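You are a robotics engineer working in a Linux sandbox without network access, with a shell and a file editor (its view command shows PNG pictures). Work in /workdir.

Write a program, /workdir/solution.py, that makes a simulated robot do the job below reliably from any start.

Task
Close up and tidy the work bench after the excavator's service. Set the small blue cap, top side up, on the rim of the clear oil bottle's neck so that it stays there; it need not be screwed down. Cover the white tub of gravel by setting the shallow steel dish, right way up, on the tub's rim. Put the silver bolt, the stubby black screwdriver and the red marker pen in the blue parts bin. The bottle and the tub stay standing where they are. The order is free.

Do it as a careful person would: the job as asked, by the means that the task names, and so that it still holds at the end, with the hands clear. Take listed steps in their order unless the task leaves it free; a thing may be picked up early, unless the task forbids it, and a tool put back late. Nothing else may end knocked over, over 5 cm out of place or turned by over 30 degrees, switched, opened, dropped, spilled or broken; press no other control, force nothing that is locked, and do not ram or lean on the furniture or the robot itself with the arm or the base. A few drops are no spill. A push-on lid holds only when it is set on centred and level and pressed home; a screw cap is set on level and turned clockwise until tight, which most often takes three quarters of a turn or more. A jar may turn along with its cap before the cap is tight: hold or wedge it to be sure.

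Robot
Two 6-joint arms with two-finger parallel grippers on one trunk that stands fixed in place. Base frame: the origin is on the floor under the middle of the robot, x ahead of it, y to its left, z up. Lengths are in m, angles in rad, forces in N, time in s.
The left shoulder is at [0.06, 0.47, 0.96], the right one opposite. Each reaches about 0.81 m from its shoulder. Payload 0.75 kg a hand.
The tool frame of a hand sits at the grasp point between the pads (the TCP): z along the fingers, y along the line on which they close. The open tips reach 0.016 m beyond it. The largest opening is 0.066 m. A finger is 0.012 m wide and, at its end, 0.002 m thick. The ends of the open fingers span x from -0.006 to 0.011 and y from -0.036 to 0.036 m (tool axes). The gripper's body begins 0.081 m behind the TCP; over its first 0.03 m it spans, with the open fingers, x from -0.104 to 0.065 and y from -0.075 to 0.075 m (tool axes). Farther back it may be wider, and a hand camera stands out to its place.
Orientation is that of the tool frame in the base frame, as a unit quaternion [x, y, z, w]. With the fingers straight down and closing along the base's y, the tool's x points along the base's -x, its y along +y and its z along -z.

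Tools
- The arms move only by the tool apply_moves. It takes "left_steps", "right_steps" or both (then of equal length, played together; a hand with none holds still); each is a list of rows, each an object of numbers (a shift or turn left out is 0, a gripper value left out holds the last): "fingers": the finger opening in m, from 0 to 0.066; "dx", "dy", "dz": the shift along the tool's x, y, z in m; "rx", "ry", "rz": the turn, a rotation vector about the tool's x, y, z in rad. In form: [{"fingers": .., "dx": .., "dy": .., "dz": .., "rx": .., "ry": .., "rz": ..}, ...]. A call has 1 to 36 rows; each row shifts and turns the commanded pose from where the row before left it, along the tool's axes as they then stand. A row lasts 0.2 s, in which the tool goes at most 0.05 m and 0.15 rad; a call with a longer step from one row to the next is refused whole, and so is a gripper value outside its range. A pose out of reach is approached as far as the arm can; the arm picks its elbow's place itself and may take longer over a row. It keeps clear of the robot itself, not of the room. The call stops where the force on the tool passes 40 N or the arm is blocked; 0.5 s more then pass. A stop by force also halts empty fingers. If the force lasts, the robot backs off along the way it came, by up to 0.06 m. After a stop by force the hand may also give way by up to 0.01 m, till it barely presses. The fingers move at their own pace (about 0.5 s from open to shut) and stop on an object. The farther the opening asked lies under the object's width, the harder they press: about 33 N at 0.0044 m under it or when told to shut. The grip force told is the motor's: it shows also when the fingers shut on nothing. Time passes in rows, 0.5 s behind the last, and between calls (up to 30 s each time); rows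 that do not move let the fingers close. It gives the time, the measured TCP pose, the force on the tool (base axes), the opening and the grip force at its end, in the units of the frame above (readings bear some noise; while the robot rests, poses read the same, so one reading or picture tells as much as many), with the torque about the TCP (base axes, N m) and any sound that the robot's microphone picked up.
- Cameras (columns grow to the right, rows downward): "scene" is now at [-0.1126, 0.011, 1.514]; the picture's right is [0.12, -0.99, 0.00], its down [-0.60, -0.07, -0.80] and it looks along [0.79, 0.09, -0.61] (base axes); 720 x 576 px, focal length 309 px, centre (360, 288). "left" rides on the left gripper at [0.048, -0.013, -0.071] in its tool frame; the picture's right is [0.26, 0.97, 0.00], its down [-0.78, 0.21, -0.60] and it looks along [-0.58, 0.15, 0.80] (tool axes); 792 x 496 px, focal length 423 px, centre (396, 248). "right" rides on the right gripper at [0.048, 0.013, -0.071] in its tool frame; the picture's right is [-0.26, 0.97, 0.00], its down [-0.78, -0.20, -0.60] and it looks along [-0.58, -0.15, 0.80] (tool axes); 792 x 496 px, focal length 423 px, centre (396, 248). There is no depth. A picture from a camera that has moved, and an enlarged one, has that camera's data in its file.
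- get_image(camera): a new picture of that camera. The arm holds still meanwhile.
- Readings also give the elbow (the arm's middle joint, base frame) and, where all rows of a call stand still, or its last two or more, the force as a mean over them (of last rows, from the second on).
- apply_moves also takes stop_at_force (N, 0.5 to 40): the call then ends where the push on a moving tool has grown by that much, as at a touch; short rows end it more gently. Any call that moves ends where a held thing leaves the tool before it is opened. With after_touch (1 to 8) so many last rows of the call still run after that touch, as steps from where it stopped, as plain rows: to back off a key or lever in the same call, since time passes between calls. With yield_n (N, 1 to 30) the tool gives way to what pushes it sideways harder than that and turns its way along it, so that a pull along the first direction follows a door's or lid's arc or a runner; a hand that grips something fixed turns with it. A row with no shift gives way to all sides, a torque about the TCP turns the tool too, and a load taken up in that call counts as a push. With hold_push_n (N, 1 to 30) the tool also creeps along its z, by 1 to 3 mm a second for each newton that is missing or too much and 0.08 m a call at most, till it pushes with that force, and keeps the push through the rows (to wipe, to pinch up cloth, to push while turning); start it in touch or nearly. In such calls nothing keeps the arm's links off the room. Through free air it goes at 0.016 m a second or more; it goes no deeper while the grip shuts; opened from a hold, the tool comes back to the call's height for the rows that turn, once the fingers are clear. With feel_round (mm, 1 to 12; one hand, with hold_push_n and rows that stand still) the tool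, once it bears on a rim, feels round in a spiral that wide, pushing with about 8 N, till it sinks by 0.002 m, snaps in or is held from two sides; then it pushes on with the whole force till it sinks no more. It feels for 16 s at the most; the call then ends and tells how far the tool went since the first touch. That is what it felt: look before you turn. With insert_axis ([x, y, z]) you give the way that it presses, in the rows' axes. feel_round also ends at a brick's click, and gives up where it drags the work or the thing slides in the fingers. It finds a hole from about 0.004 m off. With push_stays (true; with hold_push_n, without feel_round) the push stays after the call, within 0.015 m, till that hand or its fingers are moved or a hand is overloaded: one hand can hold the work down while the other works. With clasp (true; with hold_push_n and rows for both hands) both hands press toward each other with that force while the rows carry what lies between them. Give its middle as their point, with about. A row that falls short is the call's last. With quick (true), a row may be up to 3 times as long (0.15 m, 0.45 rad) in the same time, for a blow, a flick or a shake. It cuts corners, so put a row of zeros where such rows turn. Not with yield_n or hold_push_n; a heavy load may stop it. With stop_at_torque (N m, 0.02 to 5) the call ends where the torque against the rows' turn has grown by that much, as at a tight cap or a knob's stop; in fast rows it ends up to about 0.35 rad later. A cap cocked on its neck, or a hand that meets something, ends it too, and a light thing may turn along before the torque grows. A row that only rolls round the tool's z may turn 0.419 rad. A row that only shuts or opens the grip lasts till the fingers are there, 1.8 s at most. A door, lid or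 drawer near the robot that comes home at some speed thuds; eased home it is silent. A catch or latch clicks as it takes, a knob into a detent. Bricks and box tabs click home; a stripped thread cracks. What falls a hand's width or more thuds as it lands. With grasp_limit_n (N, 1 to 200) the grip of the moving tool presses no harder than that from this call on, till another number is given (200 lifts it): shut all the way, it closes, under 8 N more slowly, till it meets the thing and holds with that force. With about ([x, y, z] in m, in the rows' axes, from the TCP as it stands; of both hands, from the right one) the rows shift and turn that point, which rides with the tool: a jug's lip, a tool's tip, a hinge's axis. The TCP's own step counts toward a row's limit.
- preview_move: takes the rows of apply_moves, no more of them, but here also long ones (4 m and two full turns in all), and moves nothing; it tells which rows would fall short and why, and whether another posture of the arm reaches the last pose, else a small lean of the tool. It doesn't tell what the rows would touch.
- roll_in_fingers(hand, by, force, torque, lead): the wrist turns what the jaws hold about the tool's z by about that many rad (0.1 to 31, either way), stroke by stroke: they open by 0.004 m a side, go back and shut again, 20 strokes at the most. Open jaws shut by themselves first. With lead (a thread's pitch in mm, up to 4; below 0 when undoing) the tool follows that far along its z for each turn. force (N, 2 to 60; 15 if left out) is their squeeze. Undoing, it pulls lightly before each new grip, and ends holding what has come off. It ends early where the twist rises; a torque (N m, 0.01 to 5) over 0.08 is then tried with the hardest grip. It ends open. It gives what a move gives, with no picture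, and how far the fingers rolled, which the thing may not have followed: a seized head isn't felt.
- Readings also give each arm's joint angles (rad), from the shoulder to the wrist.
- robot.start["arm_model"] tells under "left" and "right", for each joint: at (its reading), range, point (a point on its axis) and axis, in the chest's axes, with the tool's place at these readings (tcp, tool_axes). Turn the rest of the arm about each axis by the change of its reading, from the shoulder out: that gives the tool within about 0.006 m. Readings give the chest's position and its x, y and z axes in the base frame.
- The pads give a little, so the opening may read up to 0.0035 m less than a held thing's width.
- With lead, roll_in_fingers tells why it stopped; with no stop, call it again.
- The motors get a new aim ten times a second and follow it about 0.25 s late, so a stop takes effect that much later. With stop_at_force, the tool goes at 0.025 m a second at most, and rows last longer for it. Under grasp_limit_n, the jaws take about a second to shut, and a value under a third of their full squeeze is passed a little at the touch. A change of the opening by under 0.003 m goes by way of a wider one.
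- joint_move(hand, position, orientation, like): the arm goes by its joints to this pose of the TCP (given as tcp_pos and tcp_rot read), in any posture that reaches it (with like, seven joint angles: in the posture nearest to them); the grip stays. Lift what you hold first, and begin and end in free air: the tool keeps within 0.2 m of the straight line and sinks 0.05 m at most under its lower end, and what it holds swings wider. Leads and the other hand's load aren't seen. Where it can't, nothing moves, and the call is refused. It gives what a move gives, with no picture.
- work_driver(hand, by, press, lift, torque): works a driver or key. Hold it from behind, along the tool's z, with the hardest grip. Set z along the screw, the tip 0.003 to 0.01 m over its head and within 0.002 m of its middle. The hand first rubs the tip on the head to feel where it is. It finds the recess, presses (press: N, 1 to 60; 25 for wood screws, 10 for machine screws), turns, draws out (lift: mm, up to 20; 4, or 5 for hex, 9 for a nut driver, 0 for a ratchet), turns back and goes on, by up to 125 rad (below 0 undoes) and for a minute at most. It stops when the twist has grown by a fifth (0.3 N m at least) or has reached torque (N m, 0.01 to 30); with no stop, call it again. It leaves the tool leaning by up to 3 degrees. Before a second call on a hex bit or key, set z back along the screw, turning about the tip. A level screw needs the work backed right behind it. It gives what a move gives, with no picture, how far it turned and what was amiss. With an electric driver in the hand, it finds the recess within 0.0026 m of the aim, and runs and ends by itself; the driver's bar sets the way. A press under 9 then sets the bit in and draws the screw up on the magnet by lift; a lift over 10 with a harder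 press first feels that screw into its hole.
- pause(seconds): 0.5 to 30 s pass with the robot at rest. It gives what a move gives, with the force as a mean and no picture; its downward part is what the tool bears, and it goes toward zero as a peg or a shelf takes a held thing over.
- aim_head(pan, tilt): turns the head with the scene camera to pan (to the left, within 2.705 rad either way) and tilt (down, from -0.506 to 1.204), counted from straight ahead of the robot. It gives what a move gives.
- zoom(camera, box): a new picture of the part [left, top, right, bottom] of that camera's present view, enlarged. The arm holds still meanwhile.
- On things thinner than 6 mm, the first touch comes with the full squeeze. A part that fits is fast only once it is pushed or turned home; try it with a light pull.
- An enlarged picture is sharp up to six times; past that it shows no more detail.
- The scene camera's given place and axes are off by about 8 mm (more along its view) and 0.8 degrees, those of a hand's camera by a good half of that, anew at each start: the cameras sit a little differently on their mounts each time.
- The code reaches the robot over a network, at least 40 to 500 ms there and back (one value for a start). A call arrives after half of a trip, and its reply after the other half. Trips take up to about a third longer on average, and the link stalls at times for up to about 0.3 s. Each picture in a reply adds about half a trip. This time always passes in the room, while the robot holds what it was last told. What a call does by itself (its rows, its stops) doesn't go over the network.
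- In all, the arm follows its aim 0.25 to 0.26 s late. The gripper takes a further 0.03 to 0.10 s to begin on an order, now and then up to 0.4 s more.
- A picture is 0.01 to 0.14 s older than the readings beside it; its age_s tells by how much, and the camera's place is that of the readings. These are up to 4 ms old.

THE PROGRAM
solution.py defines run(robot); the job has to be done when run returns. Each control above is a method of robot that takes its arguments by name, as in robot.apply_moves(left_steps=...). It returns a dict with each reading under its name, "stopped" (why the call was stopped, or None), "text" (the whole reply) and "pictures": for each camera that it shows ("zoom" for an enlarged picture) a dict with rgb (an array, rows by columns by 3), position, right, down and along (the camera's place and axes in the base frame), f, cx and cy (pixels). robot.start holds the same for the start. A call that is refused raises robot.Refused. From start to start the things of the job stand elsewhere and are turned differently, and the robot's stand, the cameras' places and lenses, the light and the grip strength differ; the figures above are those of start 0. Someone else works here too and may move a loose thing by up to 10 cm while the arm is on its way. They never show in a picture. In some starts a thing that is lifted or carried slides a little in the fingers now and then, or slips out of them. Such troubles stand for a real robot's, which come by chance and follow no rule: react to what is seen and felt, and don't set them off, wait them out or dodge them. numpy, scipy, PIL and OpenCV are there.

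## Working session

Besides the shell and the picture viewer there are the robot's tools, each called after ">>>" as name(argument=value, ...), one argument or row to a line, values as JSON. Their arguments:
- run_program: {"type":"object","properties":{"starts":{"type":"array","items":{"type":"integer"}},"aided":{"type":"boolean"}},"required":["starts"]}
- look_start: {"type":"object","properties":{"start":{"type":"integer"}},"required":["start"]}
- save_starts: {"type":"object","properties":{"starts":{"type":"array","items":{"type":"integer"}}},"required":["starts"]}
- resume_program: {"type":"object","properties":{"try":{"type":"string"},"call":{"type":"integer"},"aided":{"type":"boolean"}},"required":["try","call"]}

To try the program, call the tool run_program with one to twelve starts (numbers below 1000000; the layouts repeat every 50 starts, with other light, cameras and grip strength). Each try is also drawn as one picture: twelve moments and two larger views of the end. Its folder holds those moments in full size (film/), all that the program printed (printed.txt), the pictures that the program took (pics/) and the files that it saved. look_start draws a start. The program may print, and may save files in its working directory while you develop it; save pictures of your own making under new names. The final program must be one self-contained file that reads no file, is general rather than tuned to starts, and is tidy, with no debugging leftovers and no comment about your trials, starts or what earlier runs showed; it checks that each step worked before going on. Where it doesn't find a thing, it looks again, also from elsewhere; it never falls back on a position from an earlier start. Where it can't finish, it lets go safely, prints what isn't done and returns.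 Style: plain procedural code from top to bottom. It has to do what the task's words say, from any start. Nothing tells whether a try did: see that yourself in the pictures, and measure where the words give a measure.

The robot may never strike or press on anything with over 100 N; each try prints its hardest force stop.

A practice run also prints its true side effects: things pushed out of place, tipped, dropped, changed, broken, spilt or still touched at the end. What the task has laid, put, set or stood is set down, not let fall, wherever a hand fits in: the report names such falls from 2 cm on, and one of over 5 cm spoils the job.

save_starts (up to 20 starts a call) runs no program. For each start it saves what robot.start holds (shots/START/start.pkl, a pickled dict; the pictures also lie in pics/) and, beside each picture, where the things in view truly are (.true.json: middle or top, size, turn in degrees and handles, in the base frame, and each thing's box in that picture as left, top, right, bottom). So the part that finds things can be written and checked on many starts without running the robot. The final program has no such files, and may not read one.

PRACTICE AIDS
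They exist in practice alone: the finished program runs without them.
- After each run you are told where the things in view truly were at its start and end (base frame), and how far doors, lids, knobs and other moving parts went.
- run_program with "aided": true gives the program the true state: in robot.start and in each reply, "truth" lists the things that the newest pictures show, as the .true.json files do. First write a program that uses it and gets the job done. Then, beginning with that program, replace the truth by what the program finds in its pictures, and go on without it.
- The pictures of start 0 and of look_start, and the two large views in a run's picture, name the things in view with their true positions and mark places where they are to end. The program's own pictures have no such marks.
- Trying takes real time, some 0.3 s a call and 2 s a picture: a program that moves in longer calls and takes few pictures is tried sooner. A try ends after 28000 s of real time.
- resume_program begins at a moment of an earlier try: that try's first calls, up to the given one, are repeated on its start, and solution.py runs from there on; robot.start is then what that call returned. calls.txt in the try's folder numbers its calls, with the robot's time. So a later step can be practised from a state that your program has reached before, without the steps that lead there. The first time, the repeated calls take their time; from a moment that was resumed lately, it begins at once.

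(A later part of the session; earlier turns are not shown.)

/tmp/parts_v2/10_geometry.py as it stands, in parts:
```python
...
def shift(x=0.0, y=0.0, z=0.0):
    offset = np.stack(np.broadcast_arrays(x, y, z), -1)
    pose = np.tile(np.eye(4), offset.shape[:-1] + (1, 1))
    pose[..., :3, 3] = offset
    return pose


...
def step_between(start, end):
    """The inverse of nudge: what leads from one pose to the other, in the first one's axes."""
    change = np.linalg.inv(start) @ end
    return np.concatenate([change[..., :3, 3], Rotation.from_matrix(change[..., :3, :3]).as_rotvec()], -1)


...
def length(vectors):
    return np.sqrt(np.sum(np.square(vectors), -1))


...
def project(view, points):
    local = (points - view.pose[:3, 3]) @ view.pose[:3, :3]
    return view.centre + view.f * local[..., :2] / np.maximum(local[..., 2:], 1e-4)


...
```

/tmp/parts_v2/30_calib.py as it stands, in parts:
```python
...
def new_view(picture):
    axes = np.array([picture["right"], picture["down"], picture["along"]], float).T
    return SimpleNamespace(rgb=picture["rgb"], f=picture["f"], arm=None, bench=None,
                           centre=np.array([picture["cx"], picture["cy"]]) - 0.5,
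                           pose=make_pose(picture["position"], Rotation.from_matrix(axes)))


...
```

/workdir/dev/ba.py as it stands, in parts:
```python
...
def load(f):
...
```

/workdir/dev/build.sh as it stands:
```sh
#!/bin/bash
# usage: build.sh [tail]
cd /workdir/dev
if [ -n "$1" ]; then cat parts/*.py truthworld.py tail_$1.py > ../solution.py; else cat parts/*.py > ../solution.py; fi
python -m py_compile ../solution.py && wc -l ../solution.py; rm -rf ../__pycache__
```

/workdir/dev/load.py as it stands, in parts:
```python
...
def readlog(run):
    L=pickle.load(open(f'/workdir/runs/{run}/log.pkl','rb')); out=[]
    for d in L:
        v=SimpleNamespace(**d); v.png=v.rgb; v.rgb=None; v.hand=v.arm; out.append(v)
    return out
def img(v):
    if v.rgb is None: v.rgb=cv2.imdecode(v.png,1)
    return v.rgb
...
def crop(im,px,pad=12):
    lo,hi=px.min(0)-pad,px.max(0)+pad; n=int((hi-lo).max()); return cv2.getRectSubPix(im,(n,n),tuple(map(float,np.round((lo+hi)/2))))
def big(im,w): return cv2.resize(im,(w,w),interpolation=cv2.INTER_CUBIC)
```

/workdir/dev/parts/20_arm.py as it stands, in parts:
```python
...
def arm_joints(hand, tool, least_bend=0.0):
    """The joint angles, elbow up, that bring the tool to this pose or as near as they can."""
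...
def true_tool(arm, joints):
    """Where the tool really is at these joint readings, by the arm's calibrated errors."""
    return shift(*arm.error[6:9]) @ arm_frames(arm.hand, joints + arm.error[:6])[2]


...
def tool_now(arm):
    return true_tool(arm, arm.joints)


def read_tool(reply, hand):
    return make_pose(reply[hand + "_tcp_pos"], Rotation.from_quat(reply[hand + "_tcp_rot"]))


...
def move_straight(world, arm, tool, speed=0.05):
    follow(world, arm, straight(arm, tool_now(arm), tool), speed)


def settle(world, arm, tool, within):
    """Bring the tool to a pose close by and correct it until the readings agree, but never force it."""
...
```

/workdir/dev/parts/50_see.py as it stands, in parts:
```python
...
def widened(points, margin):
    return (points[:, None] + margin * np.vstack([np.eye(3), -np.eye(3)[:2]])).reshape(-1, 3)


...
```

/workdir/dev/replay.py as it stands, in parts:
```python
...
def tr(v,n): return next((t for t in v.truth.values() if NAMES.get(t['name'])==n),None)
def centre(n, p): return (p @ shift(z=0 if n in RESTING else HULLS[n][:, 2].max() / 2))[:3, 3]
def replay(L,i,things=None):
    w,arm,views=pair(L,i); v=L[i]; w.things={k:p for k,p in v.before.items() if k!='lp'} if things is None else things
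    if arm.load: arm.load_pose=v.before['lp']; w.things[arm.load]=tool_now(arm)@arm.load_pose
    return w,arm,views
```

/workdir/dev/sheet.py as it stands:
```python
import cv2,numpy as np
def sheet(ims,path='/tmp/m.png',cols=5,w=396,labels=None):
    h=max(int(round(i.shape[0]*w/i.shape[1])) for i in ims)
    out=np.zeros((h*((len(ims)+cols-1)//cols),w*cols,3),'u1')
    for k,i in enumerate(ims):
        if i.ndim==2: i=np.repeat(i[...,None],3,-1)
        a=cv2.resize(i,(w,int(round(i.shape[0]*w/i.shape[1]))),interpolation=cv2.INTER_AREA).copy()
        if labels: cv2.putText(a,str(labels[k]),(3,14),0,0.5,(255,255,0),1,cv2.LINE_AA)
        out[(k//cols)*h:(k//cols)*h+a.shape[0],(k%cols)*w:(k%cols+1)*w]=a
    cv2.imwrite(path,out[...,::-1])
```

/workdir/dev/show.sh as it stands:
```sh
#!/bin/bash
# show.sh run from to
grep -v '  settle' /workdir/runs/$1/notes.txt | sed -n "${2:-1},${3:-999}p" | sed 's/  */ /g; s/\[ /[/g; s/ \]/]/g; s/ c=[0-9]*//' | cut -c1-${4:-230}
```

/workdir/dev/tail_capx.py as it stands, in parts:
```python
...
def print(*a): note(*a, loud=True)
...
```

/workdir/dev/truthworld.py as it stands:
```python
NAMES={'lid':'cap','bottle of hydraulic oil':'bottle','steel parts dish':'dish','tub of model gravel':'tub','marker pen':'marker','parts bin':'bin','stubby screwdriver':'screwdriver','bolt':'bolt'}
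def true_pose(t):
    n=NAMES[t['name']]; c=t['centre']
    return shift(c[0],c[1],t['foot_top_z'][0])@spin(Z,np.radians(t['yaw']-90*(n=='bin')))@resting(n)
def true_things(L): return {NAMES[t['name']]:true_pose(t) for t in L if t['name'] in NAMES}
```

```bash
cd /workdir/dev; ls ../runs | tail -12; python capstat.py '018*' | cut -c1-230; ls ../runs/018_start9* | head; cat load.py replay.py
```

```text
016_start4
016_start9
017_start17
017_start19
017_start2
017_start21
017_start28
017_start29
018_start19
018_start21
018_start30
018_start9
018_start19
  27 est err [-0.3  0.2  0.9] res [-0.5  0.1  0.4] [-0.4 -0.1  4.8] => off 0.6 [-0.5 -0.2] tilt 3 yaw 261.0 lean 36 y [ 0.2 -1.0] -> 0 
  37 est err [ 0.3 -0.2  1.2] res [ 0.6 -0.2 -0.1] [-0.3 -1.0  5.5] => off 1.1 [ 0.0 -1.1] tilt 1 yaw 258.0 lean 38 y [ 0.1 -1.0] -> 23 [ 3.0 -2.0]
  51 est err [-1.9 -1.0  4.1] res [-0.4 -0.8 -6.0] [-1.9 -0.3  4.0] => off 0.4 [-0.4 -0.0] tilt 17 yaw 226.0 lean 38 y [ 0.2 -1.0] -> 19 [ 1.0 -1.0]
  65 est err [-0.0  0.3  1.5] res [-0.1  0.8 -0.1] [-0.3 -0.0  5.4] => off 0.6 [-0.3  0.5] tilt 1 yaw 197.0 lean 35 y [ 0.2 -1.0] -> 0 
  77 est err [-0.1  1.0  1.2] res [-0.5 -0.4 -0.6] [-0.4 -0.0  5.4] => off 1.7 [-0.9 -1.4] tilt 2 yaw 199.0 lean 37 y [ 0.1 -1.0] -> 24 [ 2.0 -3.0]
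  97 est err [ 0.6  0.5  0.6] res [-0.1  0.6  0.5] [-0.0 -0.4  4.6] => off 0.7 [-0.7 -0.3] tilt 3 yaw 159.0 lean 37 y [ 0.2 -1.0] -> 0 
018_start21
  27 est err [ 0.3 -0.7  0.1] res [ 0.0  0.4 -0.4] [-0.5  0.0  3.8] => off 1.3 [-0.7  1.1] tilt 1 yaw 162.0 lean 19 y [ 0.6 -0.8] -> 0 
  37 est err [ 1.2 -0.5 -0.8] res [ 0.4 -0.7  0.2] [-0.3 -0.8  4.0] => off 1.5 [-1.1 -1.0] tilt 0 yaw 163.0 lean 18 y [ 0.7 -0.7] -> 0 
  47 est err [ 1.0 -0.6 -0.6] res [ 0.2  0.1 -0.0] [ 0.4 -0.6  0.9] => off 0.4 [-0.4  0.1] tilt 0 yaw 162.0 lean 17 y [ 0.6 -0.8] -> 0 
  59 est err [ 1.5 -1.1  0.2] res [ 0.1  0.5  0.8] [-0.3 -0.3  1.4] => off 2.2 [-1.7  1.3] tilt 1 yaw 205.0 lean 17 y [ 0.6 -0.8] -> 0 
  69 est err [ 1.2 -0.1 -0.3] res [-0.4  0.6  0.2] [ 0.4  0.1  1.9] => off 1.5 [-1.2  0.9] tilt 3 yaw 207.0 lean 20 y [ 0.7 -0.7] -> 0 
  79 est err [ 1.5 -1.0 -0.2] res [ 0.5 -0.1  0.7] [-0.8 -0.1  2.8] => off 2.0 [-1.8  0.7] tilt 1 yaw 205.0 lean 16 y [ 0.6 -0.8] -> 0 
018_start30
  27 est err [ 0.0 -1.4  0.3] res [-0.3 -0.0  0.1] [ 0.1 -0.0 -1.0] => off 1.4 [-0.3  1.3] tilt 2 yaw 149.0 lean 20 y [-0.2 -1.0] -> 0 
  39 est err [ 0.8  0.1 -1.3] res [-0.1  0.3  0.0] [-0.6 -0.9  3.4] => off 1.7 [-1.6 -0.7] tilt 1 yaw 195.0 lean 3 y [ 0.7 -0.7] -> 0 
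  51 est err [ 0.6 -0.2 -0.5] res [-0.7  0.0  0.1] [ 0.5  0.2  0.5] => off 0.9 [-0.8  0.4] tilt 0 yaw 135.0 lean 3 y [-0.1 -1.0] -> 0 
  61 est err [-0.1 -0.0 -0.8] res [ 0.6 -0.2  0.8] [-0.4  0.0  3.4] => off 0.3 [ 0.3 -0.2] tilt 0 yaw 136.0 lean 2 y [ 0.0 -1.0] -> 0 
  73 est err [ 0.4  0.8 -0.6] res [-0.7  0.4 -0.1] [-1.1 -0.7  3.8] => off 2.5 [-2.2 -1.1] tilt 1 yaw 93.0 lean 2 y [ 0.0 -1.0] -> 29 [-3.0 -4.0]
018_start9
  27 est err [ 0.5 -0.6  0.7] res [-0.2  0.1  0.1] [-1.1 -0.5  4.5] => off 1.9 [-1.9  0.2] tilt 0 yaw 326.0 lean 16 y [-0.3 -1.0] -> 28 [-2.0  4.0]
  39 est err [ 0.7 -0.3  1.0] res [-0.7 -0.1 -0.9] [ 0.1 -0.3  5.2] => off 1.3 [-1.3 -0.1] tilt 1 yaw 28.0 lean 15 y [ 0.4 -0.9] -> 20 [-2.0  1.0]
  51 est err [ 0.2 -0.3 -0.3] res [ 0.5 -0.5  1.9] [-0.3  0.1  2.1] => off 0.2 [-0.0 -0.2] tilt 1 yaw 77.0 lean 17 y [-0.3 -1.0] -> 22 [-1.0  3.0]
  63 est err [ 0.7 -0.2 -0.0] res [ 0.1 -0.0 -0.8] [-0.9  0.4  5.0] => off 1.6 [-1.5  0.6] tilt 1 yaw 74.0 lean 16 y [-0.2 -1.0] -> 35 [-4.0  5.0]
  77 est err [-0.0 -0.2  0.3] res [ 0.6  0.1 -0.8] [-0.7 -0.3  5.1] => off 0.2 [-0.2 -0.1] tilt 1 yaw 117.0 lean 16 y [-0.2 -1.0] -> 24 [-1.0  4.0]
  89 est err [ 0.6 -0.4  0.1] res [ 0.7 -0.3 -0.5] [-2.2 -0.4  4.7] => off 2.1 [-2.1 -0.3] tilt 2 yaw 58.0 lean 18 y [-0.3 -1.0] -> 0 
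calls.txt
film
film.png
log.pkl
notes.txt
pics
printed.txt
solution.py
import glob,pickle,sys,time,json
sys.path.insert(0,'/workdir/dev')
for _f in sorted(glob.glob('/workdir/dev/parts/[0-8]*.py')): exec(compile(open(_f).read(),_f,'exec'))
np.set_printoptions(precision=3,suppress=True,linewidth=200)
from sheet import sheet
exec(open('/workdir/dev/truthworld.py').read())
def readlog(run):
    L=pickle.load(open(f'/workdir/runs/{run}/log.pkl','rb')); out=[]
    for d in L:
        v=SimpleNamespace(**d); v.png=v.rgb; v.rgb=None; v.hand=v.arm; out.append(v)
    return out
def img(v):
    if v.rgb is None: v.rgb=cv2.imdecode(v.png,1)
    return v.rgb
def draw(im,v,P,col=(255,0,0),closed=False,dots=False):
    uv=np.round(project(v,P).clip(-9999,9999)*16).astype('i4')
    if dots:
        for p in uv: cv2.circle(im,tuple(map(int,p)),24,col,-1,cv2.LINE_AA,4)
    else: cv2.polylines(im,[uv],closed,col,1,cv2.LINE_AA,4)
def rebuild(L,v,base=None):
    """a world and a usable view for log entry v"""
    arms={h:SimpleNamespace(hand=h,**a) for h,a in v.arms.items()}
    new=hasattr(v,'before')
    w=SimpleNamespace(arms=arms,things=dict(v.things) if new else true_things(v.truth.values()),random=np.random.default_rng(0),lost=set(),bench=getattr(v,'scene_bench',None))
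    img(v); v.arm=arms[v.hand] if v.hand else None
    v.postures={h:(a.joints,a.gap) for h,a in arms.items()}
    v.bench=None if new else bench_colour(v)
    if new and v.tag=='survey':
        for a in arms.values(): a.bench=getattr(a,'bench',None)
    return w
def pair(L,i):
    w=rebuild(L,L[i+1]); rebuild(L,L[i]); L[i].arm=w.arms[L[i].hand]
    return w,L[i].arm,[L[i+1],L[i]]
def overlay(w,v,name,pose,grain=0.0008,size=300,margin=0.008):
    P=windows(w,[v],name,pose,margin,grain)
    if not P: return None
    P=P[0]; c,sh,o=evidence(name,P,pose[None]); px,_,fit,vis,_,sp,sf,sv=DEBUG
    k=size/max(P.rgb.shape[:2]); im=np.zeros((size,size,3),'u1'); b=cv2.resize(P.rgb,None,fx=k,fy=k,interpolation=cv2.INTER_CUBIC)[:size,:size]; im[:b.shape[0],:b.shape[1]]=b
    for p,f,ok in zip((px[0]+.5)*k-.5,fit[0],vis[0]):
        if ok: cv2.circle(im,tuple(map(int,np.round(p*16))),20,(0,255,0) if f>0.5 else (255,255,0) if f>0.25 else (255,0,0),-1,cv2.LINE_AA,4)
    for p,f,ok in zip((sp[0]+.5)*k-.5,sf[0],sv[0]):
        if ok: cv2.circle(im,tuple(map(int,np.round(p*16))),44,(0,255,255) if f>0.5 else (255,0,255),1,cv2.LINE_AA,4)
    return im,c[0],sh[0],o[0]
def survey_of(run):
    L=readlog(run); w=rebuild(L,L[0]); V=[L[0]]
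    for v in L[1:]:
        if v.tag!='survey': break
        post={h:(a['joints'],a['gap']) for h,a in v.arms.items()}
        img(v); v.arm=w.arms[v.hand]; v.postures=post; v.bench=bench_colour(v)
        if v.bench is None: v.bench=V[-1].bench
        V.append(v)
    return w,V
RUNS=['010_start3']+[f'011_start{n}' for n in (0,1,2,4,6,7,8,9,11,13,16,19)]
def crop(im,px,pad=12):
    lo,hi=px.min(0)-pad,px.max(0)+pad; n=int((hi-lo).max()); return cv2.getRectSubPix(im,(n,n),tuple(map(float,np.round((lo+hi)/2))))
def big(im,w): return cv2.resize(im,(w,w),interpolation=cv2.INTER_CUBIC)
exec(open('/workdir/dev/load.py').read())
def tr(v,n): return next((t for t in v.truth.values() if NAMES.get(t['name'])==n),None)
def centre(n, p): return (p @ shift(z=0 if n in RESTING else HULLS[n][:, 2].max() / 2))[:3, 3]
def replay(L,i,things=None):
    w,arm,views=pair(L,i); v=L[i]; w.things={k:p for k,p in v.before.items() if k!='lp'} if things is None else things
    if arm.load: arm.load_pose=v.before['lp']; w.things[arm.load]=tool_now(arm)@arm.load_pose
    return w,arm,views
```

```bash
cd /workdir/dev; ./show.sh 018_start9 0 200 200 | sed -n 8,60p; sed -n 60,100p ../runs/018_start9/calls.txt | cut -c1-200
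```

```text
60 152.0 s get_image
61 153.1 s zoom
62 162.3 s apply_moves
63 170.3 s apply_moves
64 175.6 s apply_moves
65 176.0 s get_image
66 177.0 s zoom
67 179.5 s apply_moves
68 180.7 s apply_moves
69 181.8 s apply_moves
70 182.2 s get_image
71 183.3 s zoom
72 185.8 s apply_moves
73 186.9 s apply_moves
74 189.0 s apply_moves
75 190.3 s apply_moves
76 192.7 s apply_moves
77 195.0 s apply_moves
78 195.4 s get_image
79 196.5 s zoom
80 198.5 s apply_moves
81 200.9 s apply_moves
82 207.3 s apply_moves
83 207.7 s get_image
84 209.0 s zoom
85 211.2 s apply_moves
86 213.7 s apply_moves
87 214.0 s get_image
88 215.1 s zoom
89 216.9 s apply_moves
90 218.7 s apply_moves
91 221.0 s apply_moves
92 221.4 s get_image
93 222.5 s zoom
94 231.7 s apply_moves
95 239.8 s apply_moves
96 247.8 s apply_moves
97 255.9 s apply_moves
98 257.0 s apply_moves
99 257.4 s get_image
100 258.3 s zoomsed: -e expression #1, char 6: invalid usage of line address 0
```

```bash
cd /workdir/dev; cat > /tmp/a.py <<'E'
exec(open('/workdir/dev/replay.py').read())
L=readlog('018_start9')
ims=[]
for i in (27,29,51,53,77,79):
    v=L[i]; im=img(v); p=v.things['bottle']@shift(z=0.188)
    px=project(v,widened(p[None,:3,3],0.03)); ims.append(big(crop(im,px,4),400))
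    print(i,tr(v,'cap'),tr(v,'bottle')['centre'])
cv2.imwrite('/tmp/m.png',np.vstack([np.hstack(ims[0::2]),np.hstack(ims[1::2])])[...,::-1])
E
python /tmp/a.py
```

```text
27 {'name': 'lid', 'centre': [0.528, -0.432, 1.1], 'size': [0.034, 0.034, 0.016], 'yaw': -119.0, 'tilt': 0, 'foot_top_z': [1.092, 1.108]} [0.529, -0.434, 0.994]
29 {'name': 'lid', 'centre': [0.527, -0.43, 1.09], 'size': [0.034, 0.034, 0.016], 'yaw': -124.0, 'tilt': 28, 'foot_top_z': [1.072, 1.109]} [0.529, -0.434, 0.994]
51 {'name': 'lid', 'centre': [0.53, -0.434, 1.102], 'size': [0.034, 0.034, 0.016], 'yaw': -8.0, 'tilt': 1, 'foot_top_z': [1.093, 1.11]} [0.529, -0.434, 0.994]
53 {'name': 'lid', 'centre': [0.528, -0.431, 1.089], 'size': [0.034, 0.034, 0.016], 'yaw': -5.0, 'tilt': 22, 'foot_top_z': [1.074, 1.105]} [0.529, -0.434, 0.994]
77 {'name': 'lid', 'centre': [0.528, -0.432, 1.1], 'size': [0.034, 0.034, 0.016], 'yaw': 32.0, 'tilt': 1, 'foot_top_z': [1.092, 1.108]} [0.529, -0.434, 0.994]
79 {'name': 'lid', 'centre': [0.528, -0.43, 1.091], 'size': [0.034, 0.034, 0.016], 'yaw': 28.0, 'tilt': 24, 'foot_top_z': [1.075, 1.107]} [0.529, -0.434, 0.994]
```

View /tmp/m.png

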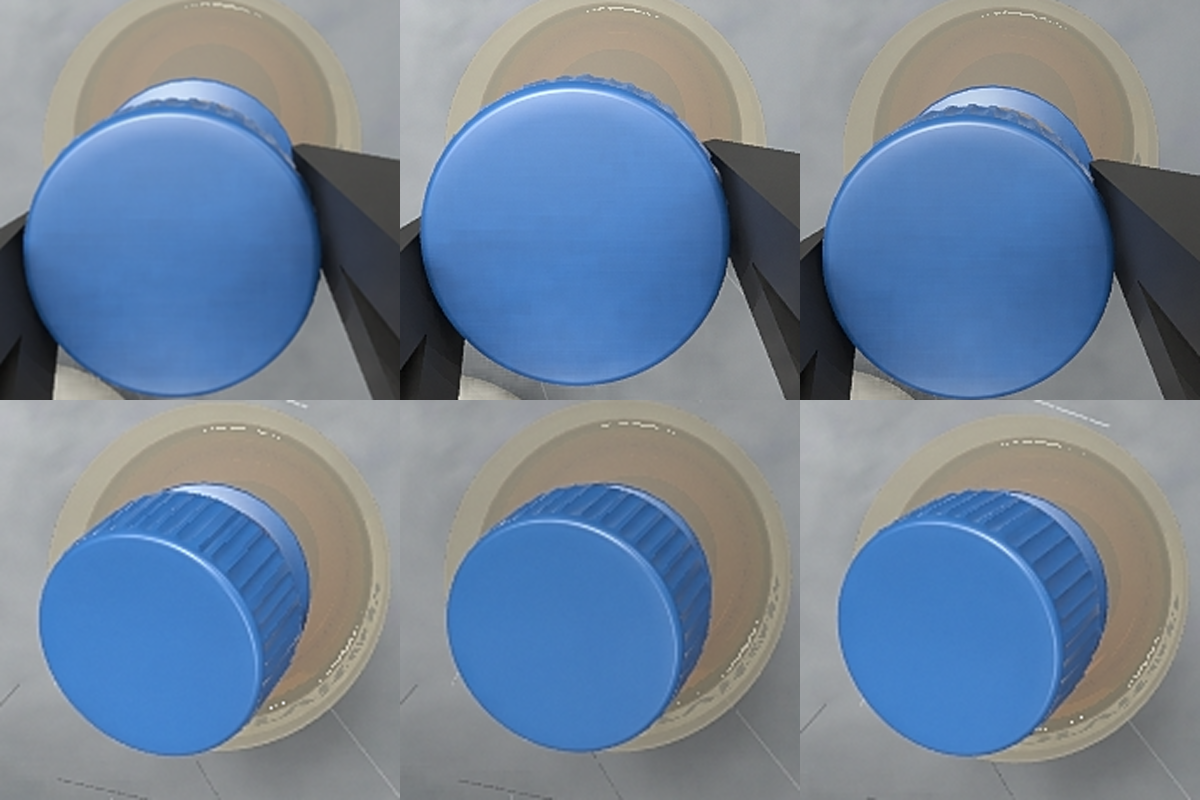

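```bash
cd /workdir/dev; sed -n 9,60p ../runs/018_start9/notes.txt | cut -c1-220; cat show.sh
```

```text
[41 t=79 c=32]  search screwdriver 0.76/3.5 err [ 0.9  0.9 -3. ] z 916 tilt 0
[41 t=79 c=35]  search bolt 1.15/6.1 err [ 1.4 -0.5 -1.7] z 909 tilt 0
[41 t=79 c=36] PLAN cap right bottle g0 cost 0.03 worst 0.17 lean 17.00
[42 t=114 c=36]     fingers 50.0 -> 49.9
[45 t=122 c=37]   look 15 tcp [ 484. -553. 1033.] gap 49.9  | cap 0.41/1.0 0.38/1.0 moved 0.0mm 0d err [ 2.5 -0.4  0. ] z 908 tilt 0 
[46 t=128 c=37]     settle [ 1.  -0.6  2.1]
[48 t=128 c=38]   look 17 tcp [ 487. -549.  946.] gap 49.9  | cap 0.39/1.0 0.32/0.7 moved 0.0mm 0d err [ 2.5 -0.4  0. ] z 908 tilt 0 
[49 t=131 c=38]     settle [-0.5  0.4  3.3]
[52 t=133 c=39]   look 19 tcp [ 486. -551.  925.] gap 49.9  | cap 0.37/1.0 0.15/0.4 moved 0.0mm 0d err [ 2.5 -0.4  0. ] z 908 tilt 0 
[54 t=138 c=39]     settle [ 0.3  0.1 -0. ]
[55 t=139 c=39]     fingers 0.0 -> 32.0
[58 t=142 c=40]   look 21 tcp [ 486. -550.  940.] gap 32.0  | bottle 0.07/0.1 0.31/1.0 moved 0.0mm 0d err [ 3.  -0.5  0. ] z 994 tilt 0 | cap 0.29/0.7 0.09/0.2 moved 1.4mm 0d err [ 3.2 -0.7  0.2] z 929 tilt 0 
[61 t=152 c=42]   look 23 tcp [ 503. -509. 1135.] gap 32.0  | bottle 0.00/0.0 0.32/1.0 moved 0.0mm 0d err [ 3.  -0.5  0. ] z 994 tilt 0 | cap 0.25/0.7 0.17/0.7 moved 0.0mm 0d err [ 2.1 -0.   0.5] z 1123 tilt 32 
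[64 t=176 c=42]     settle [ 0.  -1.5  0.9]
[66 t=176 c=43]   look 25 tcp [ 526. -429. 1118.] gap 32.0  | bottle 0.15/0.3 0.33/0.9 moved 0.7mm 0d err [ 2.4 -0.   0. ] z 994 tilt 0 | cap 0.18/0.7 0.24/0.5 moved 0.2mm 0d err [ 2.6 -0.2  0.4] z 1107 tilt 0 
[69 t=182 c=44]     settle [ 0.3  0.7 -0.1]
[71 t=182 c=45]   look 27 tcp [ 526. -430. 1111.] gap 32.0  | bottle 0.19/0.3 0.33/0.9 moved 0.0mm 0d err [ 2.4 -0.   0. ] z 994 tilt 0 | cap 0.18/0.7 0.22/0.5 moved 0.0mm 0d err [ 3.  -0.6 -0.3] z 1101 tilt 0 
[73 t=187 c=45]     settle [-0.2 -0.  -0.2]
[74 t=189 c=45]     push [ 0.4  0.8 -4.6]
[75 t=190 c=45]     fingers 50.0 -> 50.3
[79 t=195 c=47]   look 29 tcp [ 525. -431. 1158.] gap 50.3  | cap 0.33/1.0 0.33/1.0 moved 5.4mm 27d err [3.4 0.1 0.5] z 1090 tilt 28 
[79 t=195 c=47] Setback: the cap did not stay where it was put.
[80 t=198 c=47]     fingers 50.0 -> 50.3
[80 t=198 c=48] PLAN cap right bottle g0 cost 0.03 worst 0.18 lean 42.00
[81 t=201 c=48]     fingers 50.0 -> 50.3
[82 t=207 c=48]     settle [-0.1  1.  -2.3]
[84 t=207 c=49]   look 31 tcp [ 527. -415. 1128.] gap 50.3  | cap 0.34/1.0 0.26/0.7 moved 0.2mm 0d err [ 3.4 -0.1  0.6] z 1090 tilt 28 
[85 t=211 c=49]     settle [ 0.4 -0.9 -1.2]
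[88 t=214 c=51]   look 33 tcp [ 526. -421. 1099.] gap 50.3  | cap 0.40/1.0 0.09/0.3 moved 0.4mm 0d err [ 3.4 -0.4  0.8] z 1090 tilt 28 
[89 t=217 c=51]     settle [-0.2  0.2  0.9]
[90 t=219 c=51]     fingers 0.0 -> 32.4
[93 t=221 c=52]   look 35 tcp [ 524. -422. 1124.] gap 32.4  | bottle 0.05/0.0 0.26/0.7 moved 0.0mm 0d err [ 2.4 -0.   0. ] z 994 tilt 0 | cap 0.19/0.7 0.06/0.2 moved 1.6mm 1d err [ 3.1 -0.2 -0.2] z 1117 tilt 28 
[98 t=257 c=52]     settle [ 0.6  0.7 -2. ]
[100 t=257 c=54]   look 37 tcp [ 525. -435. 1121.] gap 32.4  | bottle 0.12/0.2 0.32/0.9 moved 0.0mm 0d err [ 2.4 -0.   0. ] z 994 tilt 0 | cap 0.22/0.7 0.05/0.4 moved 0.5mm 0d err [ 2.1 -0.1 -0.1] z 1110 tilt 1 
[102 t=262 c=54]     settle [ 0.3 -0.4  0.1]
[104 t=262 c=56]   look 39 tcp [ 525. -434. 1112.] gap 32.4  | bottle 0.10/0.2 0.34/0.9 moved 0.0mm 0d err [ 2.4 -0.   0. ] z 994 tilt 0 | cap 0.22/0.7 0.10/0.4 moved 0.5mm 0d err [ 3.1 -0.3 -0. ] z 1101 tilt 1 
[108 t=270 c=56]     settle [-0.9 -0.2  0.7]
[109 t=272 c=56]     push [ 1.3  0.3 -5. ]
[110 t=274 c=56]     fingers 50.0 -> 50.4
[114 t=279 c=58]   look 41 tcp [ 517. -436. 1161.] gap 50.4  | cap 0.36/1.0 0.29/1.0 moved 4.3mm 18d err [ 2.8  0.1 -0.1] z 1090 tilt 20 
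[114 t=279 c=58] Setback: the cap did not stay where it was put.
[115 t=283 c=58]     fingers 50.0 -> 50.4
[115 t=283 c=59] PLAN cap right bottle g0 cost 0.03 worst 0.17 lean 35.00
[116 t=285 c=59]     fingers 50.0 -> 50.4
[120 t=315 c=59]     settle [-2.2 -1.4 -1.4]
[122 t=315 c=61]   look 43 tcp [ 521. -423. 1127.] gap 50.4  | cap 0.31/1.0 0.22/0.9 moved 0.0mm 0d err [ 2.8  0.1 -0.1] z 1090 tilt 20 
[123 t=319 c=61]     settle [ 0.2 -0.2  0.3]
[126 t=321 c=62]   look 45 tcp [ 523. -425. 1103.] gap 50.4  | cap 0.38/1.0 0.14/0.6 moved 0.4mm 0d err [ 2.6 -0.1 -0.1] z 1090 tilt 20 
[127 t=325 c=62]     settle [-0.   0.4  1. ]
[128 t=326 c=62]     fingers 0.0 -> 32.5
[131 t=328 c=64]   look 47 tcp [ 525. -425. 1122.] gap 32.5  | bottle 0.00/0.0 0.30/1.0 moved 0.0mm 0d err [ 2.4 -0.   0. ] z 994 tilt 0 | cap 0.29/0.7 0.06/0.3 moved 2.1mm 0d err [ 3.5 -0.2  0.6] z 1115 tilt 19 
[132 t=338 c=64]     settle [ 1.1  0.1 -0.9]
#!/bin/bash
# show.sh run from to
grep -v '  settle' /workdir/runs/$1/notes.txt | sed -n "${2:-1},${3:-999}p" | sed 's/  */ /g; s/\[ /[/g; s/ \]/]/g; s/ c=[0-9]*//' | cut -c1-${4:-230}
```

```bash
cd /workdir/dev; cat > tail_probe.py <<'E'

import pickle
np.set_printoptions(precision=1, suppress=True, linewidth=200, floatmode='fixed', sign=' ')
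def run(robot):
    d = pickle.load(open('/workdir/dev/probe_state.pkl', 'rb'))
    arm = SimpleNamespace(hand='right', **d['arms']['right'])
    arm.joints = arm.command = arm_joints('right', read_tool(robot.start, 'right'))
    w = SimpleNamespace(robot=robot)
    T0 = shift(*(d['things']['bottle'][:3, 3] + [0, 0, 0.189] - (tool_now(arm) @ arm.load_pose)[:3, 3])) @ tool_now(arm)
    print('start', (tool_now(arm) - T0)[:3, 3] * 1000)
    move_straight(w, arm, shift(z=0.01) @ T0)
    for dy in (0, -1, -2, 1, 2):
        for dx in (0, 1, 2, -1, -2):
            T = shift(dx / 1000, dy / 1000, 0.001) @ T0
            move_straight(w, arm, shift(z=0.004) @ T)
            settle(w, arm, T, 0.0005)
            a = (tool_now(arm) - T0)[:3, 3] * 1000
            move_straight(w, arm, shift(z=-0.007) @ tool_now(arm), 0.015)
            b = (tool_now(arm) - T0)[:3, 3] * 1000
            r = robot.get_image(camera='right')
            t = {x['name']: x for x in r['truth']}
            print(dx, dy, a, b, [(k, t[k]['centre'], t[k]['tilt']) for k in t if k in ('lid', 'jar', 'bottle')], flush=True)
            move_straight(w, arm, shift(z=0.008) @ tool_now(arm), 0.03)
E
cat truthworld.py | head -8
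python - <<'E'
import pickle
L=pickle.load(open('/workdir/runs/018_start9/log.pkl','rb')); d=L[27]
pickle.dump({k:d[k] for k in ('arms','things')},open('/workdir/dev/probe_state.pkl','wb'))
print(list(d['truth']))
E
./build.sh probe
```

```text
NAMES={'lid':'cap','bottle of hydraulic oil':'bottle','steel parts dish':'dish','tub of model gravel':'tub','marker pen':'marker','parts bin':'bin','stubby screwdriver':'screwdriver','bolt':'bolt'}
def true_pose(t):
    n=NAMES[t['name']]; c=t['centre']
    return shift(c[0],c[1],t['foot_top_z'][0])@spin(Z,np.radians(t['yaw']-90*(n=='bin')))@resting(n)
def true_things(L): return {NAMES[t['name']]:true_pose(t) for t in L if t['name'] in NAMES}
['lid', 'bottle of hydraulic oil', 'steel parts dish', 'tub of model gravel', 'marker pen', 'parts bin', 'stubby screwdriver', 'bolt', 'right bench drawer', 'kitchen scale tare button', 'kitchen scale', 'left bench drawer', 'pack charger plug', 'test card', 'oil flow dial', 'transmitter power switch', 'right stick', 'right stick sideways', 'right track lever', 'left stick', 'left stick sideways', 'ink pad']
1472 ../solution.py
```

>>> resume_program(
  try="018_start9",
  call=73,
  aided=true,
)

```text
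start 9: the program ran to its end; ended at 474 s after 214 calls; force stops 0; side effects: oil bottle/cap is still touched; picture: runs/019_start9/film.png
truly, at the start (base frame, m): lid middle [0.49, -0.55, 0.908], turned -90.0 degrees; bottle of hydraulic oil middle [0.529, -0.434, 0.994], turned -85.0 degrees; steel parts dish middle [0.57, -0.09, 0.921], turned -90.0 degrees; tub of model gravel middle [0.43, -0.298, 0.943], turned -105.0 degrees; marker pen middle [0.367, 0.395, 0.909], turned 82.0 degrees; parts bin middle [0.486, 0.146, 0.962], turned 91.0 degrees; stubby screwdriver middle [0.341, 0.008, 0.916], turned -17.0 degrees; bolt middle [0.366, -0.187, 0.909], turned 164.0 degrees
truly, at the end (base frame, m): lid middle [0.526, -0.43, 1.101], turned -118.0 degrees; bottle of hydraulic oil middle [0.529, -0.434, 0.994], turned -85.0 degrees; steel parts dish middle [0.57, -0.09, 0.921], turned -90.0 degrees; tub of model gravel middle [0.43, -0.298, 0.943], turned -105.0 degrees; marker pen middle [0.367, 0.395, 0.909], turned 82.0 degrees; parts bin middle [0.486, 0.146, 0.962], turned 91.0 degrees; stubby screwdriver middle [0.341, 0.008, 0.916], turned -17.0 degrees; bolt middle [0.366, -0.187, 0.909], turned 164.0 degrees; right bench drawer middle [0.468, -0.42, 0.789], slid to 0.0 (shut 0.0, open 0.34); ink pad middle [0.92, -0.43, 0.908], turned -90.0 degrees; oil flow dial middle [0.778, -0.751, 0.956], turned to 0.0 degrees (shut -120.0, open 120.0); test card middle [0.72, -0.09, 0.901]
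truly, parts that move: right bench drawer slides from 0 (shut) to 340 (open) mm: 0 at the start, 0 to 0 on the way, 0 at the end; left bench drawer slides from 0 (shut) to 340 (open) mm: 0 at the start, 0 to 0 on the way, 0 at the end; oil flow dial turns from -120 (shut) to 120 (open) degrees: 0 at the start, 0 to 0 on the way, 0 at the end; right stick turns from 0 (shut) to 25 (open) degrees: 0 at the start, 0 to 0 on the way, 0 at the end; right stick sideways turns from 0 (shut) to 25 (open) degrees: -0 at the start, -0 to -0 on the way, -0 at the end; right track lever turns from 0 (shut) to 25 (open) degrees: 0 at the start, 0 to 0 on the way, 0 at the end; left stick turns from 0 (shut) to 25 (open) degrees: 0 at the start, 0 to 0 on the way, 0 at the end; left stick sideways turns from 0 (shut) to 25 (open) degrees: -0 at the start, -0 to -0 on the way, -0 at the end
start [-0.5 -0.0  1.7]
0 0 [-0.4 -0.1  3.2] [-1.2  0.6 -1.4] [('lid', [0.527, -0.431, 1.096], 1)]
1 0 [ 1.4 -0.1  0.7] [ 0.5 -0.7 -1.4] [('lid', [0.528, -0.433, 1.096], 1)]
2 0 [ 1.8  0.4  1.2] [ 2.9 -1.5 -1.4] [('lid', [0.531, -0.433, 1.096], 1)]
-1 0 [-1.6  1.0  1.7] [ 0.3  0.7 -1.3] [('lid', [0.528, -0.431, 1.096], 0)]
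-2 0 [-1.9  0.6  1.1] [-1.8  0.7 -1.5] [('lid', [0.526, -0.431, 1.096], 1)]
0 -1 [ 0.2 -1.6  2.8] [ 1.4 -1.9 -0.7] [('lid', [0.529, -0.434, 1.097], 1)]
1 -1 [ 0.6 -1.0  3.0] [ 0.4 -0.6 -1.5] [('lid', [0.528, -0.432, 1.096], 1)]
2 -1 [ 1.5 -0.9  0.8] [ 1.1 -1.4 -1.8] [('lid', [0.529, -0.433, 1.095], 1)]
-1 -1 [-1.1 -1.5 -1.3] [-2.2 -1.4 -1.8] [('lid', [0.526, -0.433, 1.096], 1)]
-2 -1 [-2.0 -0.6  0.7] [-1.4  0.4 -1.8] [('lid', [0.527, -0.431, 1.096], 1)]
0 -2 [-0.4 -2.3  1.0] [ 0.3 -3.3 -1.7] [('lid', [0.528, -0.435, 1.096], 1)]
1 -2 [ 0.6 -2.1  1.1] [ 0.7 -0.1 -1.6] [('lid', [0.528, -0.432, 1.096], 0)]
2 -2 [ 1.6 -1.9  0.8] [ 0.3 -2.5 -4.3] [('lid', [0.528, -0.434, 1.093], 0)]
-1 -2 [-0.8 -2.5  1.5] [-2.0 -2.0 -1.7] [('lid', [0.526, -0.434, 1.096], 1)]
-2 -2 [-2.2 -2.0  0.4] [-3.3 -1.7 -1.7] [('lid', [0.525, -0.434, 1.096], 1)]
0 1 [ 0.5  0.9  3.1] [ 1.5 -1.3 -3.7] [('lid', [0.529, -0.433, 1.094], 1)]
1 1 [ 0.5  0.8  1.4] [ 1.3  0.4 -1.5] [('lid', [0.529, -0.431, 1.096], 1)]
2 1 [ 2.1  0.8  0.7] [ 1.2  0.1 -1.5] [('lid', [0.529, -0.431, 1.096], 1)]
-1 1 [-1.2  0.5 -0.6] [-2.3  0.9 -1.7] [('lid', [0.526, -0.431, 1.096], 1)]
-2 1 [-1.8  1.0  1.1] [-2.1  1.2 -1.5] [('lid', [0.526, -0.43, 1.096], 1)]
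0 2 [-0.2  1.6  1.3] [-0.0  0.9 -1.7] [('lid', [0.528, -0.431, 1.096], 1)]
1 2 [ 1.4  2.3  1.2] [ 1.5  2.7 -1.3] [('lid', [0.53, -0.429, 1.096], 1)]
2 2 [ 2.4  2.1  0.6] [ 0.6  1.4 -1.2] [('lid', [0.528, -0.43, 1.096], 1)]
-1 2 [-1.3  1.9  0.8] [ 0.3  1.6 -1.4] [('lid', [0.528, -0.43, 1.096], 2)]
-2 2 [-2.1  2.5  1.5] [-2.3  2.1 -1.6] [('lid', [0.526, -0.43, 1.096], 1)]
```

```bash
cd /workdir/dev; cat > /tmp/a.py <<'E'
exec(open('/workdir/dev/replay.py').read())
np.set_printoptions(precision=1)
L=readlog('018_start9')
for i in (21,23,25,27,29,37,39,49,51,61,63,75,77,87,89):
    v=L[i]; a=SimpleNamespace(hand=v.hand,**v.arms[v.hand]); T=tool_now(a)
    print(i,v.n,'tcp',T[:3,3]*1000,'cap',centre('cap',v.things['cap'])*1000,'z',v.things['cap'][:2,2]*57.3,'true',tr(v,'cap')['centre'],tr(v,'cap')['tilt'],'bottle',v.things['bottle'][:2,3]*1000,tr(v,'bottle')['centre'][:2], 'lp',None if a.load is None else a.load_pose[:3,3]*1000, a.error[:9]*1000)
E
python /tmp/a.py
```

```text
21 57 tcp [ 486.3 -550.2  939.7] cap [ 492.2 -549.7  929.2] z [0.2 0.1] true [0.489, -0.549, 0.929] 0 bottle [ 532.  -434.5] [0.529, -0.434] lp [ 0.3  1.  19.3] [ 12.1   7.4 -11.2 -34.   -1.5 -11.7  -0.7  -0.1   1.3]
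23 60 tcp [ 503.  -508.5 1135.1] cap [ 505.1 -506.  1123.5] z [-28.   10.2] true [0.503, -0.506, 1.123] 32 bottle [ 532.  -434.5] [0.529, -0.434] lp [ 0.3  1.  19.3] [ 12.4   7.  -10.9 -34.   -1.4 -11.3  -0.5  -0.2   1.2]
25 65 tcp [ 526.2 -428.9 1117.7] cap [ 531.6 -431.2 1107.4] z [-0.4  0.3] true [0.529, -0.431, 1.107] 0 bottle [ 531.4 -434. ] [0.529, -0.434] lp [ 0.3  0.9 19.2] [ 12.4   6.9 -11.1 -34.   -1.2 -11.4  -0.4  -0.2   1.1]
27 70 tcp [ 525.7 -430.3 1111.1] cap [ 531.  -432.6 1100.7] z [0.2 0.2] true [0.528, -0.432, 1.1] 0 bottle [ 531.4 -434. ] [0.529, -0.434] lp [ 0.3  0.9 19.2] [ 12.4   6.9 -11.1 -34.   -1.2 -11.5  -0.4  -0.2   1.1]
29 78 tcp [ 524.8 -431.  1157.8] cap [ 530.4 -429.9 1090.5] z [-8.8 24. ] true [0.527, -0.43, 1.09] 28 bottle [ 531.4 -434. ] [0.529, -0.434] lp None [ 12.3   6.9 -11.3 -34.   -1.2 -11.5  -0.5  -0.2   1.1]
37 99 tcp [ 525.  -435.3 1121.1] cap [ 531.1 -433.1 1109.9] z [-0.2 -0.3] true [0.528, -0.433, 1.11] 1 bottle [ 531.4 -434. ] [0.529, -0.434] lp [ 0.9  0.5 20.2] [ 12.3   6.8 -11.5 -34.   -1.  -11.6  -0.5  -0.1   0.9]
39 103 tcp [ 524.8 -434.2 1112.2] cap [ 531.1 -432.3 1101. ] z [-0.   0.1] true [0.528, -0.432, 1.1] 1 bottle [ 531.4 -434. ] [0.529, -0.434] lp [ 1.3  0.8 20.3] [ 12.3   6.6 -11.3 -34.   -1.1 -11.5  -0.5  -0.1   0.9]
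49 133 tcp [ 524.4 -430.  1118.9] cap [ 531.7 -433.2 1109.9] z [0.  0.2] true [0.529, -0.433, 1.11] 1 bottle [ 531.4 -434. ] [0.529, -0.434] lp [ 2.6  0.9 18.6] [ 12.3   6.5 -11.1 -34.   -1.2 -11.4  -0.4  -0.1   0.9]
51 140 tcp [ 525.5 -431.2 1111.1] cap [ 532.7 -434.3 1101.7] z [-1.1  0.4] true [0.53, -0.434, 1.102] 1 bottle [ 531.4 -434. ] [0.529, -0.434] lp [ 2.4  0.8 19. ] [ 12.3   6.5 -11.1 -34.   -1.2 -11.4  -0.4  -0.1   0.9]
61 169 tcp [ 526.5 -429.4 1117.9] cap [ 532.3 -432.3 1105.7] z [-1.4  0.5] true [0.529, -0.432, 1.106] 2 bottle [ 531.4 -434. ] [0.529, -0.434] lp [-0.   1.  21.3] [ 12.2   6.3 -11.2 -34.1  -1.2 -11.4  -0.4  -0.    0.9]
63 172 tcp [ 524.7 -429.6 1112.4] cap [ 530.1 -432.2 1100. ] z [-0.6 -0.1] true [0.527, -0.432, 1.1] 1 bottle [ 531.4 -434. ] [0.529, -0.434] lp [-0.   0.9 21.3] [ 12.2   6.3 -11.2 -34.1  -1.2 -11.5  -0.4  -0.    0.8]
75 202 tcp [ 525.3 -430.8 1118.3] cap [ 531.5 -433.7 1106. ] z [-0.2  0.2] true [0.528, -0.433, 1.106] 2 bottle [ 531.9 -433.9] [0.529, -0.434] lp [ 0.7  1.2 21.4] [ 12.    6.4 -11.3 -34.   -1.2 -11.6  -0.5   0.    0.8]
77 205 tcp [ 525.  -429.4 1112.5] cap [ 530.8 -432.1 1100.3] z [-0.8  0.4] true [0.528, -0.432, 1.1] 1 bottle [ 531.9 -433.9] [0.529, -0.434] lp [ 0.6  1.1 21.2] [ 12.    6.5 -11.3 -34.   -1.3 -11.6  -0.5   0.1   0.8]
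87 241 tcp [ 526.2 -430.3 1120. ] cap [ 532.  -432.9 1108.7] z [-1.5  0.2] true [0.529, -0.432, 1.108] 2 bottle [ 531.4 -433.5] [0.529, -0.434] lp [-0.3  0.8 20.4] [ 11.9   6.3 -11.3 -34.1  -1.3 -11.6  -0.5   0.1   0.8]
89 246 tcp [ 526.4 -429.3 1110.6] cap [ 532.  -431.9 1099.1] z [-1.3  0.5] true [0.529, -0.432, 1.099] 2 bottle [ 531.4 -433.5] [0.529, -0.434] lp [ 0.   0.7 20.6] [ 11.9   6.3 -11.3 -34.1  -1.3 -11.6  -0.5   0.1   0.8]
```

```bash
cd /workdir/dev; cat > tail_probe.py <<'E'

import pickle
np.set_printoptions(precision=1, suppress=True, linewidth=200, floatmode='fixed', sign=' ')
def run(robot):
    d = pickle.load(open('/workdir/dev/probe_state.pkl', 'rb'))
    arm = SimpleNamespace(hand='right', **d['arms']['right'])
    print('logged joints', arm.joints * 1000)
    arm.joints = arm.command = arm_joints('right', read_tool(robot.start, 'right'))
    print('now joints', arm.joints * 1000, np.array(robot.start['right_joint angles']) * 1000)
    w = SimpleNamespace(robot=robot)
    def shot(tag):
        j0 = arm.joints
        r = robot.get_image(camera='right')
        v = new_view(r['pictures']['right'])
        j = arm_joints(arm.hand, v.pose @ np.linalg.inv(arm.mount))
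        t = {x['name']: x for x in r['truth']}
        c = (true_tool(arm, j0) @ arm.load_pose @ shift(z=0.008))[:3, 3] * 1000
        c2 = (true_tool(arm, j) @ arm.load_pose @ shift(z=0.008))[:3, 3] * 1000
        print(tag, c, 'pic-read', c2 - c, 'err', c - np.array(t['lid']['centre']) * 1000, t['lid']['tilt'], flush=True)
    shot('start')
    T0 = shift(*(d['things']['bottle'][:3, 3] + [0, 0, 0.189] - (tool_now(arm) @ arm.load_pose)[:3, 3])) @ tool_now(arm)
    rng = np.random.default_rng(1)
    for k in range(6):
        T = shift(*rng.normal(0, 0.001, 2), 0.004) @ T0
        move_straight(w, arm, T); shot('hover')
    for k in range(4):
        T = shift(*rng.normal(0, 0.001, 2), 0.001) @ T0
        move_straight(w, arm, shift(z=0.004) @ T); shot('up   ')
        settle(w, arm, T, 0.0005); shot('low  ')
        move_straight(w, arm, shift(z=-0.007) @ tool_now(arm), 0.015); shot('push ')
        move_straight(w, arm, shift(z=0.008) @ tool_now(arm), 0.03)
E
./build.sh probe
```

```text
1480 ../solution.py
```

>>> resume_program(
  try="018_start9",
  call=71,
  aided=true,
)

```text
start 9: the program ran to its end; ended at 244 s after 56 calls; force stops 0; side effects: oil bottle/cap is still touched; picture: runs/020_start9/film.png
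truly, at the start (base frame, m): lid middle [0.49, -0.55, 0.908], turned -90.0 degrees; bottle of hydraulic oil middle [0.529, -0.434, 0.994], turned -85.0 degrees; steel parts dish middle [0.57, -0.09, 0.921], turned -90.0 degrees; tub of model gravel middle [0.43, -0.298, 0.943], turned -105.0 degrees; marker pen middle [0.367, 0.395, 0.909], turned 82.0 degrees; parts bin middle [0.486, 0.146, 0.962], turned 91.0 degrees; stubby screwdriver middle [0.341, 0.008, 0.916], turned -17.0 degrees; bolt middle [0.366, -0.187, 0.909], turned 164.0 degrees
truly, at the end (base frame, m): lid middle [0.527, -0.433, 1.102], turned -119.0 degrees; bottle of hydraulic oil middle [0.529, -0.434, 0.994], turned -85.0 degrees; steel parts dish middle [0.57, -0.09, 0.921], turned -90.0 degrees; tub of model gravel middle [0.43, -0.298, 0.943], turned -105.0 degrees; marker pen middle [0.367, 0.395, 0.909], turned 82.0 degrees; parts bin middle [0.486, 0.146, 0.962], turned 91.0 degrees; stubby screwdriver middle [0.341, 0.008, 0.916], turned -17.0 degrees; bolt middle [0.366, -0.187, 0.909], turned 164.0 degrees; right bench drawer middle [0.468, -0.42, 0.789], slid to 0.0 (shut 0.0, open 0.34); ink pad middle [0.92, -0.43, 0.908], turned -90.0 degrees; oil flow dial middle [0.778, -0.751, 0.956], turned to 0.0 degrees (shut -120.0, open 120.0); test card middle [0.72, -0.09, 0.901]
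truly, parts that move: right bench drawer slides from 0 (shut) to 340 (open) mm: 0 at the start, 0 to 0 on the way, 0 at the end; left bench drawer slides from 0 (shut) to 340 (open) mm: 0 at the start, 0 to 0 on the way, 0 at the end; oil flow dial turns from -120 (shut) to 120 (open) degrees: 0 at the start, 0 to 0 on the way, 0 at the end; right stick turns from 0 (shut) to 25 (open) degrees: 0 at the start, 0 to 0 on the way, 0 at the end; right stick sideways turns from 0 (shut) to 25 (open) degrees: -0 at the start, -0 to -0 on the way, -0 at the end; right track lever turns from 0 (shut) to 25 (open) degrees: 0 at the start, 0 to 0 on the way, 0 at the end; left stick turns from 0 (shut) to 25 (open) degrees: 0 at the start, 0 to 0 on the way, 0 at the end; left stick sideways turns from 0 (shut) to 25 (open) degrees: -0 at the start, -0 to -0 on the way, -0 at the end
logged joints [  120.0   401.9   968.9   -76.8  1511.6 -2753.0]
now joints [  115.4   401.0   969.5   -75.9  1506.7 -2755.9] [  115.0   202.0     0.0  1169.0   -75.0  1503.0 -2758.0]
start [ 531.9 -434.5 1101.2] pic-read [-0.5  2.0  0.5] err [ 3.9 -2.5 -0.8] 0
hover [ 531.5 -432.0 1102.5] pic-read [-0.8  1.5  0.3] err [ 3.5 -2.0 -0.5] 1
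hover [ 531.7 -434.5 1103.1] pic-read [-0.7  1.2  0.5] err [ 3.7 -1.5 -0.9] 1
hover [ 531.5 -434.0 1103.2] pic-read [-0.6  1.8  0.4] err [ 3.5 -2.0 -0.8] 0
hover [ 531.6 -433.7 1101.7] pic-read [-0.7  1.8 -1.0] err [ 3.6 -1.7  0.7] 0
hover [ 531.2 -434.0 1103.7] pic-read [-0.6  1.8  0.6] err [ 3.2 -2.0 -0.3] 1
hover [ 531.2 -433.0 1103.9] pic-read [-0.5  2.0  0.4] err [ 3.2 -2.0 -0.1] 1
up    [ 530.9 -433.6 1102.0] pic-read [-0.6  1.7  0.1] err [ 3.9 -1.6 -0.0] 0
low   [ 531.3 -434.5 1099.1] pic-read [-0.3  2.2  0.2] err [ 3.3 -2.5 -0.9] 0
push  [ 531.8 -434.5 1095.5] pic-read [-0.5  1.7  0.1] err [ 3.8 -2.5 -0.5] 1
up    [ 530.7 -433.6 1101.2] pic-read [-0.5  2.0  0.1] err [ 3.7 -2.6  0.2] 0
low   [ 531.2 -432.6 1098.1] pic-read [-0.7  1.9  0.7] err [ 3.2 -1.6 -0.9] 0
push  [ 530.7 -432.3 1095.6] pic-read [-0.5  1.6  0.3] err [ 3.7 -2.3 -0.4] 1
up    [ 531.3 -434.2 1101.8] pic-read [-0.5  1.7  0.4] err [ 3.3 -2.2 -0.2] 1
low   [ 532.3 -435.1 1100.7] pic-read [-0.1  1.7  0.2] err [ 3.3 -2.1 -0.3] 1
push  [ 533.0 -435.3 1094.5] pic-read [-0.7  1.6  0.3] err [ 4.0 -2.3 -0.5] 1
up    [ 530.8 -435.2 1103.6] pic-read [-0.5  1.6  0.5] err [ 3.8 -2.2 -0.4] 1
low   [ 529.9 -434.7 1097.5] pic-read [-0.1  1.8  0.4] err [ 2.9 -1.7 -0.5] 0
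push  [ 530.9 -434.8 1095.5] pic-read [-0.4  2.0  0.4] err [ 3.9 -1.8 -0.5] 0
```

```bash
cd /workdir/dev; cat > /tmp/a.py <<'E'
exec(open('/workdir/dev/load.py').read())
np.set_printoptions(precision=2)
for f in sorted(glob.glob('/workdir/runs/008_*/log.pkl'))[:2]:
    L=pickle.load(open(f,'rb')); print(f,len(L))
    print([ (k, v) for k,v in L[3][1].items() if k!='rgb']); print(L[3][2])
    M0={}
    for tag,pic,rd,tru in L:
        for h in HANDS:
            if h+'_tcp_pos' in rd and length(np.array(pic['position'])-rd[h+'_tcp_pos'])<0.1:
                pic=dict(pic,rgb=None)
                M=np.linalg.inv(read_tool(rd,h))@new_view(pic).pose
                M0.setdefault(h,M)
                print(tag,h,step_between(np.eye(4),M@np.linalg.inv(M0[h]))*1000)
E
python /tmp/a.py | cut -c1-900 | head -70
```

```text
/workdir/runs/008_start15/log.pkl 25
[('position', array([-0.12,  0.  ,  1.5 ])), ('right', array([ 0., -1.,  0.])), ('down', array([-0.72, -0.  , -0.7 ])), ('along', array([ 0.7 ,  0.  , -0.72])), ('f', 1014.0), ('cx', -193.4), ('cy', 307.6), ('age_s', 0.04)]
NoneTraceback (most recent call last):
  File "/tmp/a.py", line 9, in <module>
    if h+'_tcp_pos' in rd and length(np.array(pic['position'])-rd[h+'_tcp_pos'])<0.1:
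       ^^^^^^^^^^^^^^^^^^
TypeError: argument of type 'NoneType' is not iterable
```

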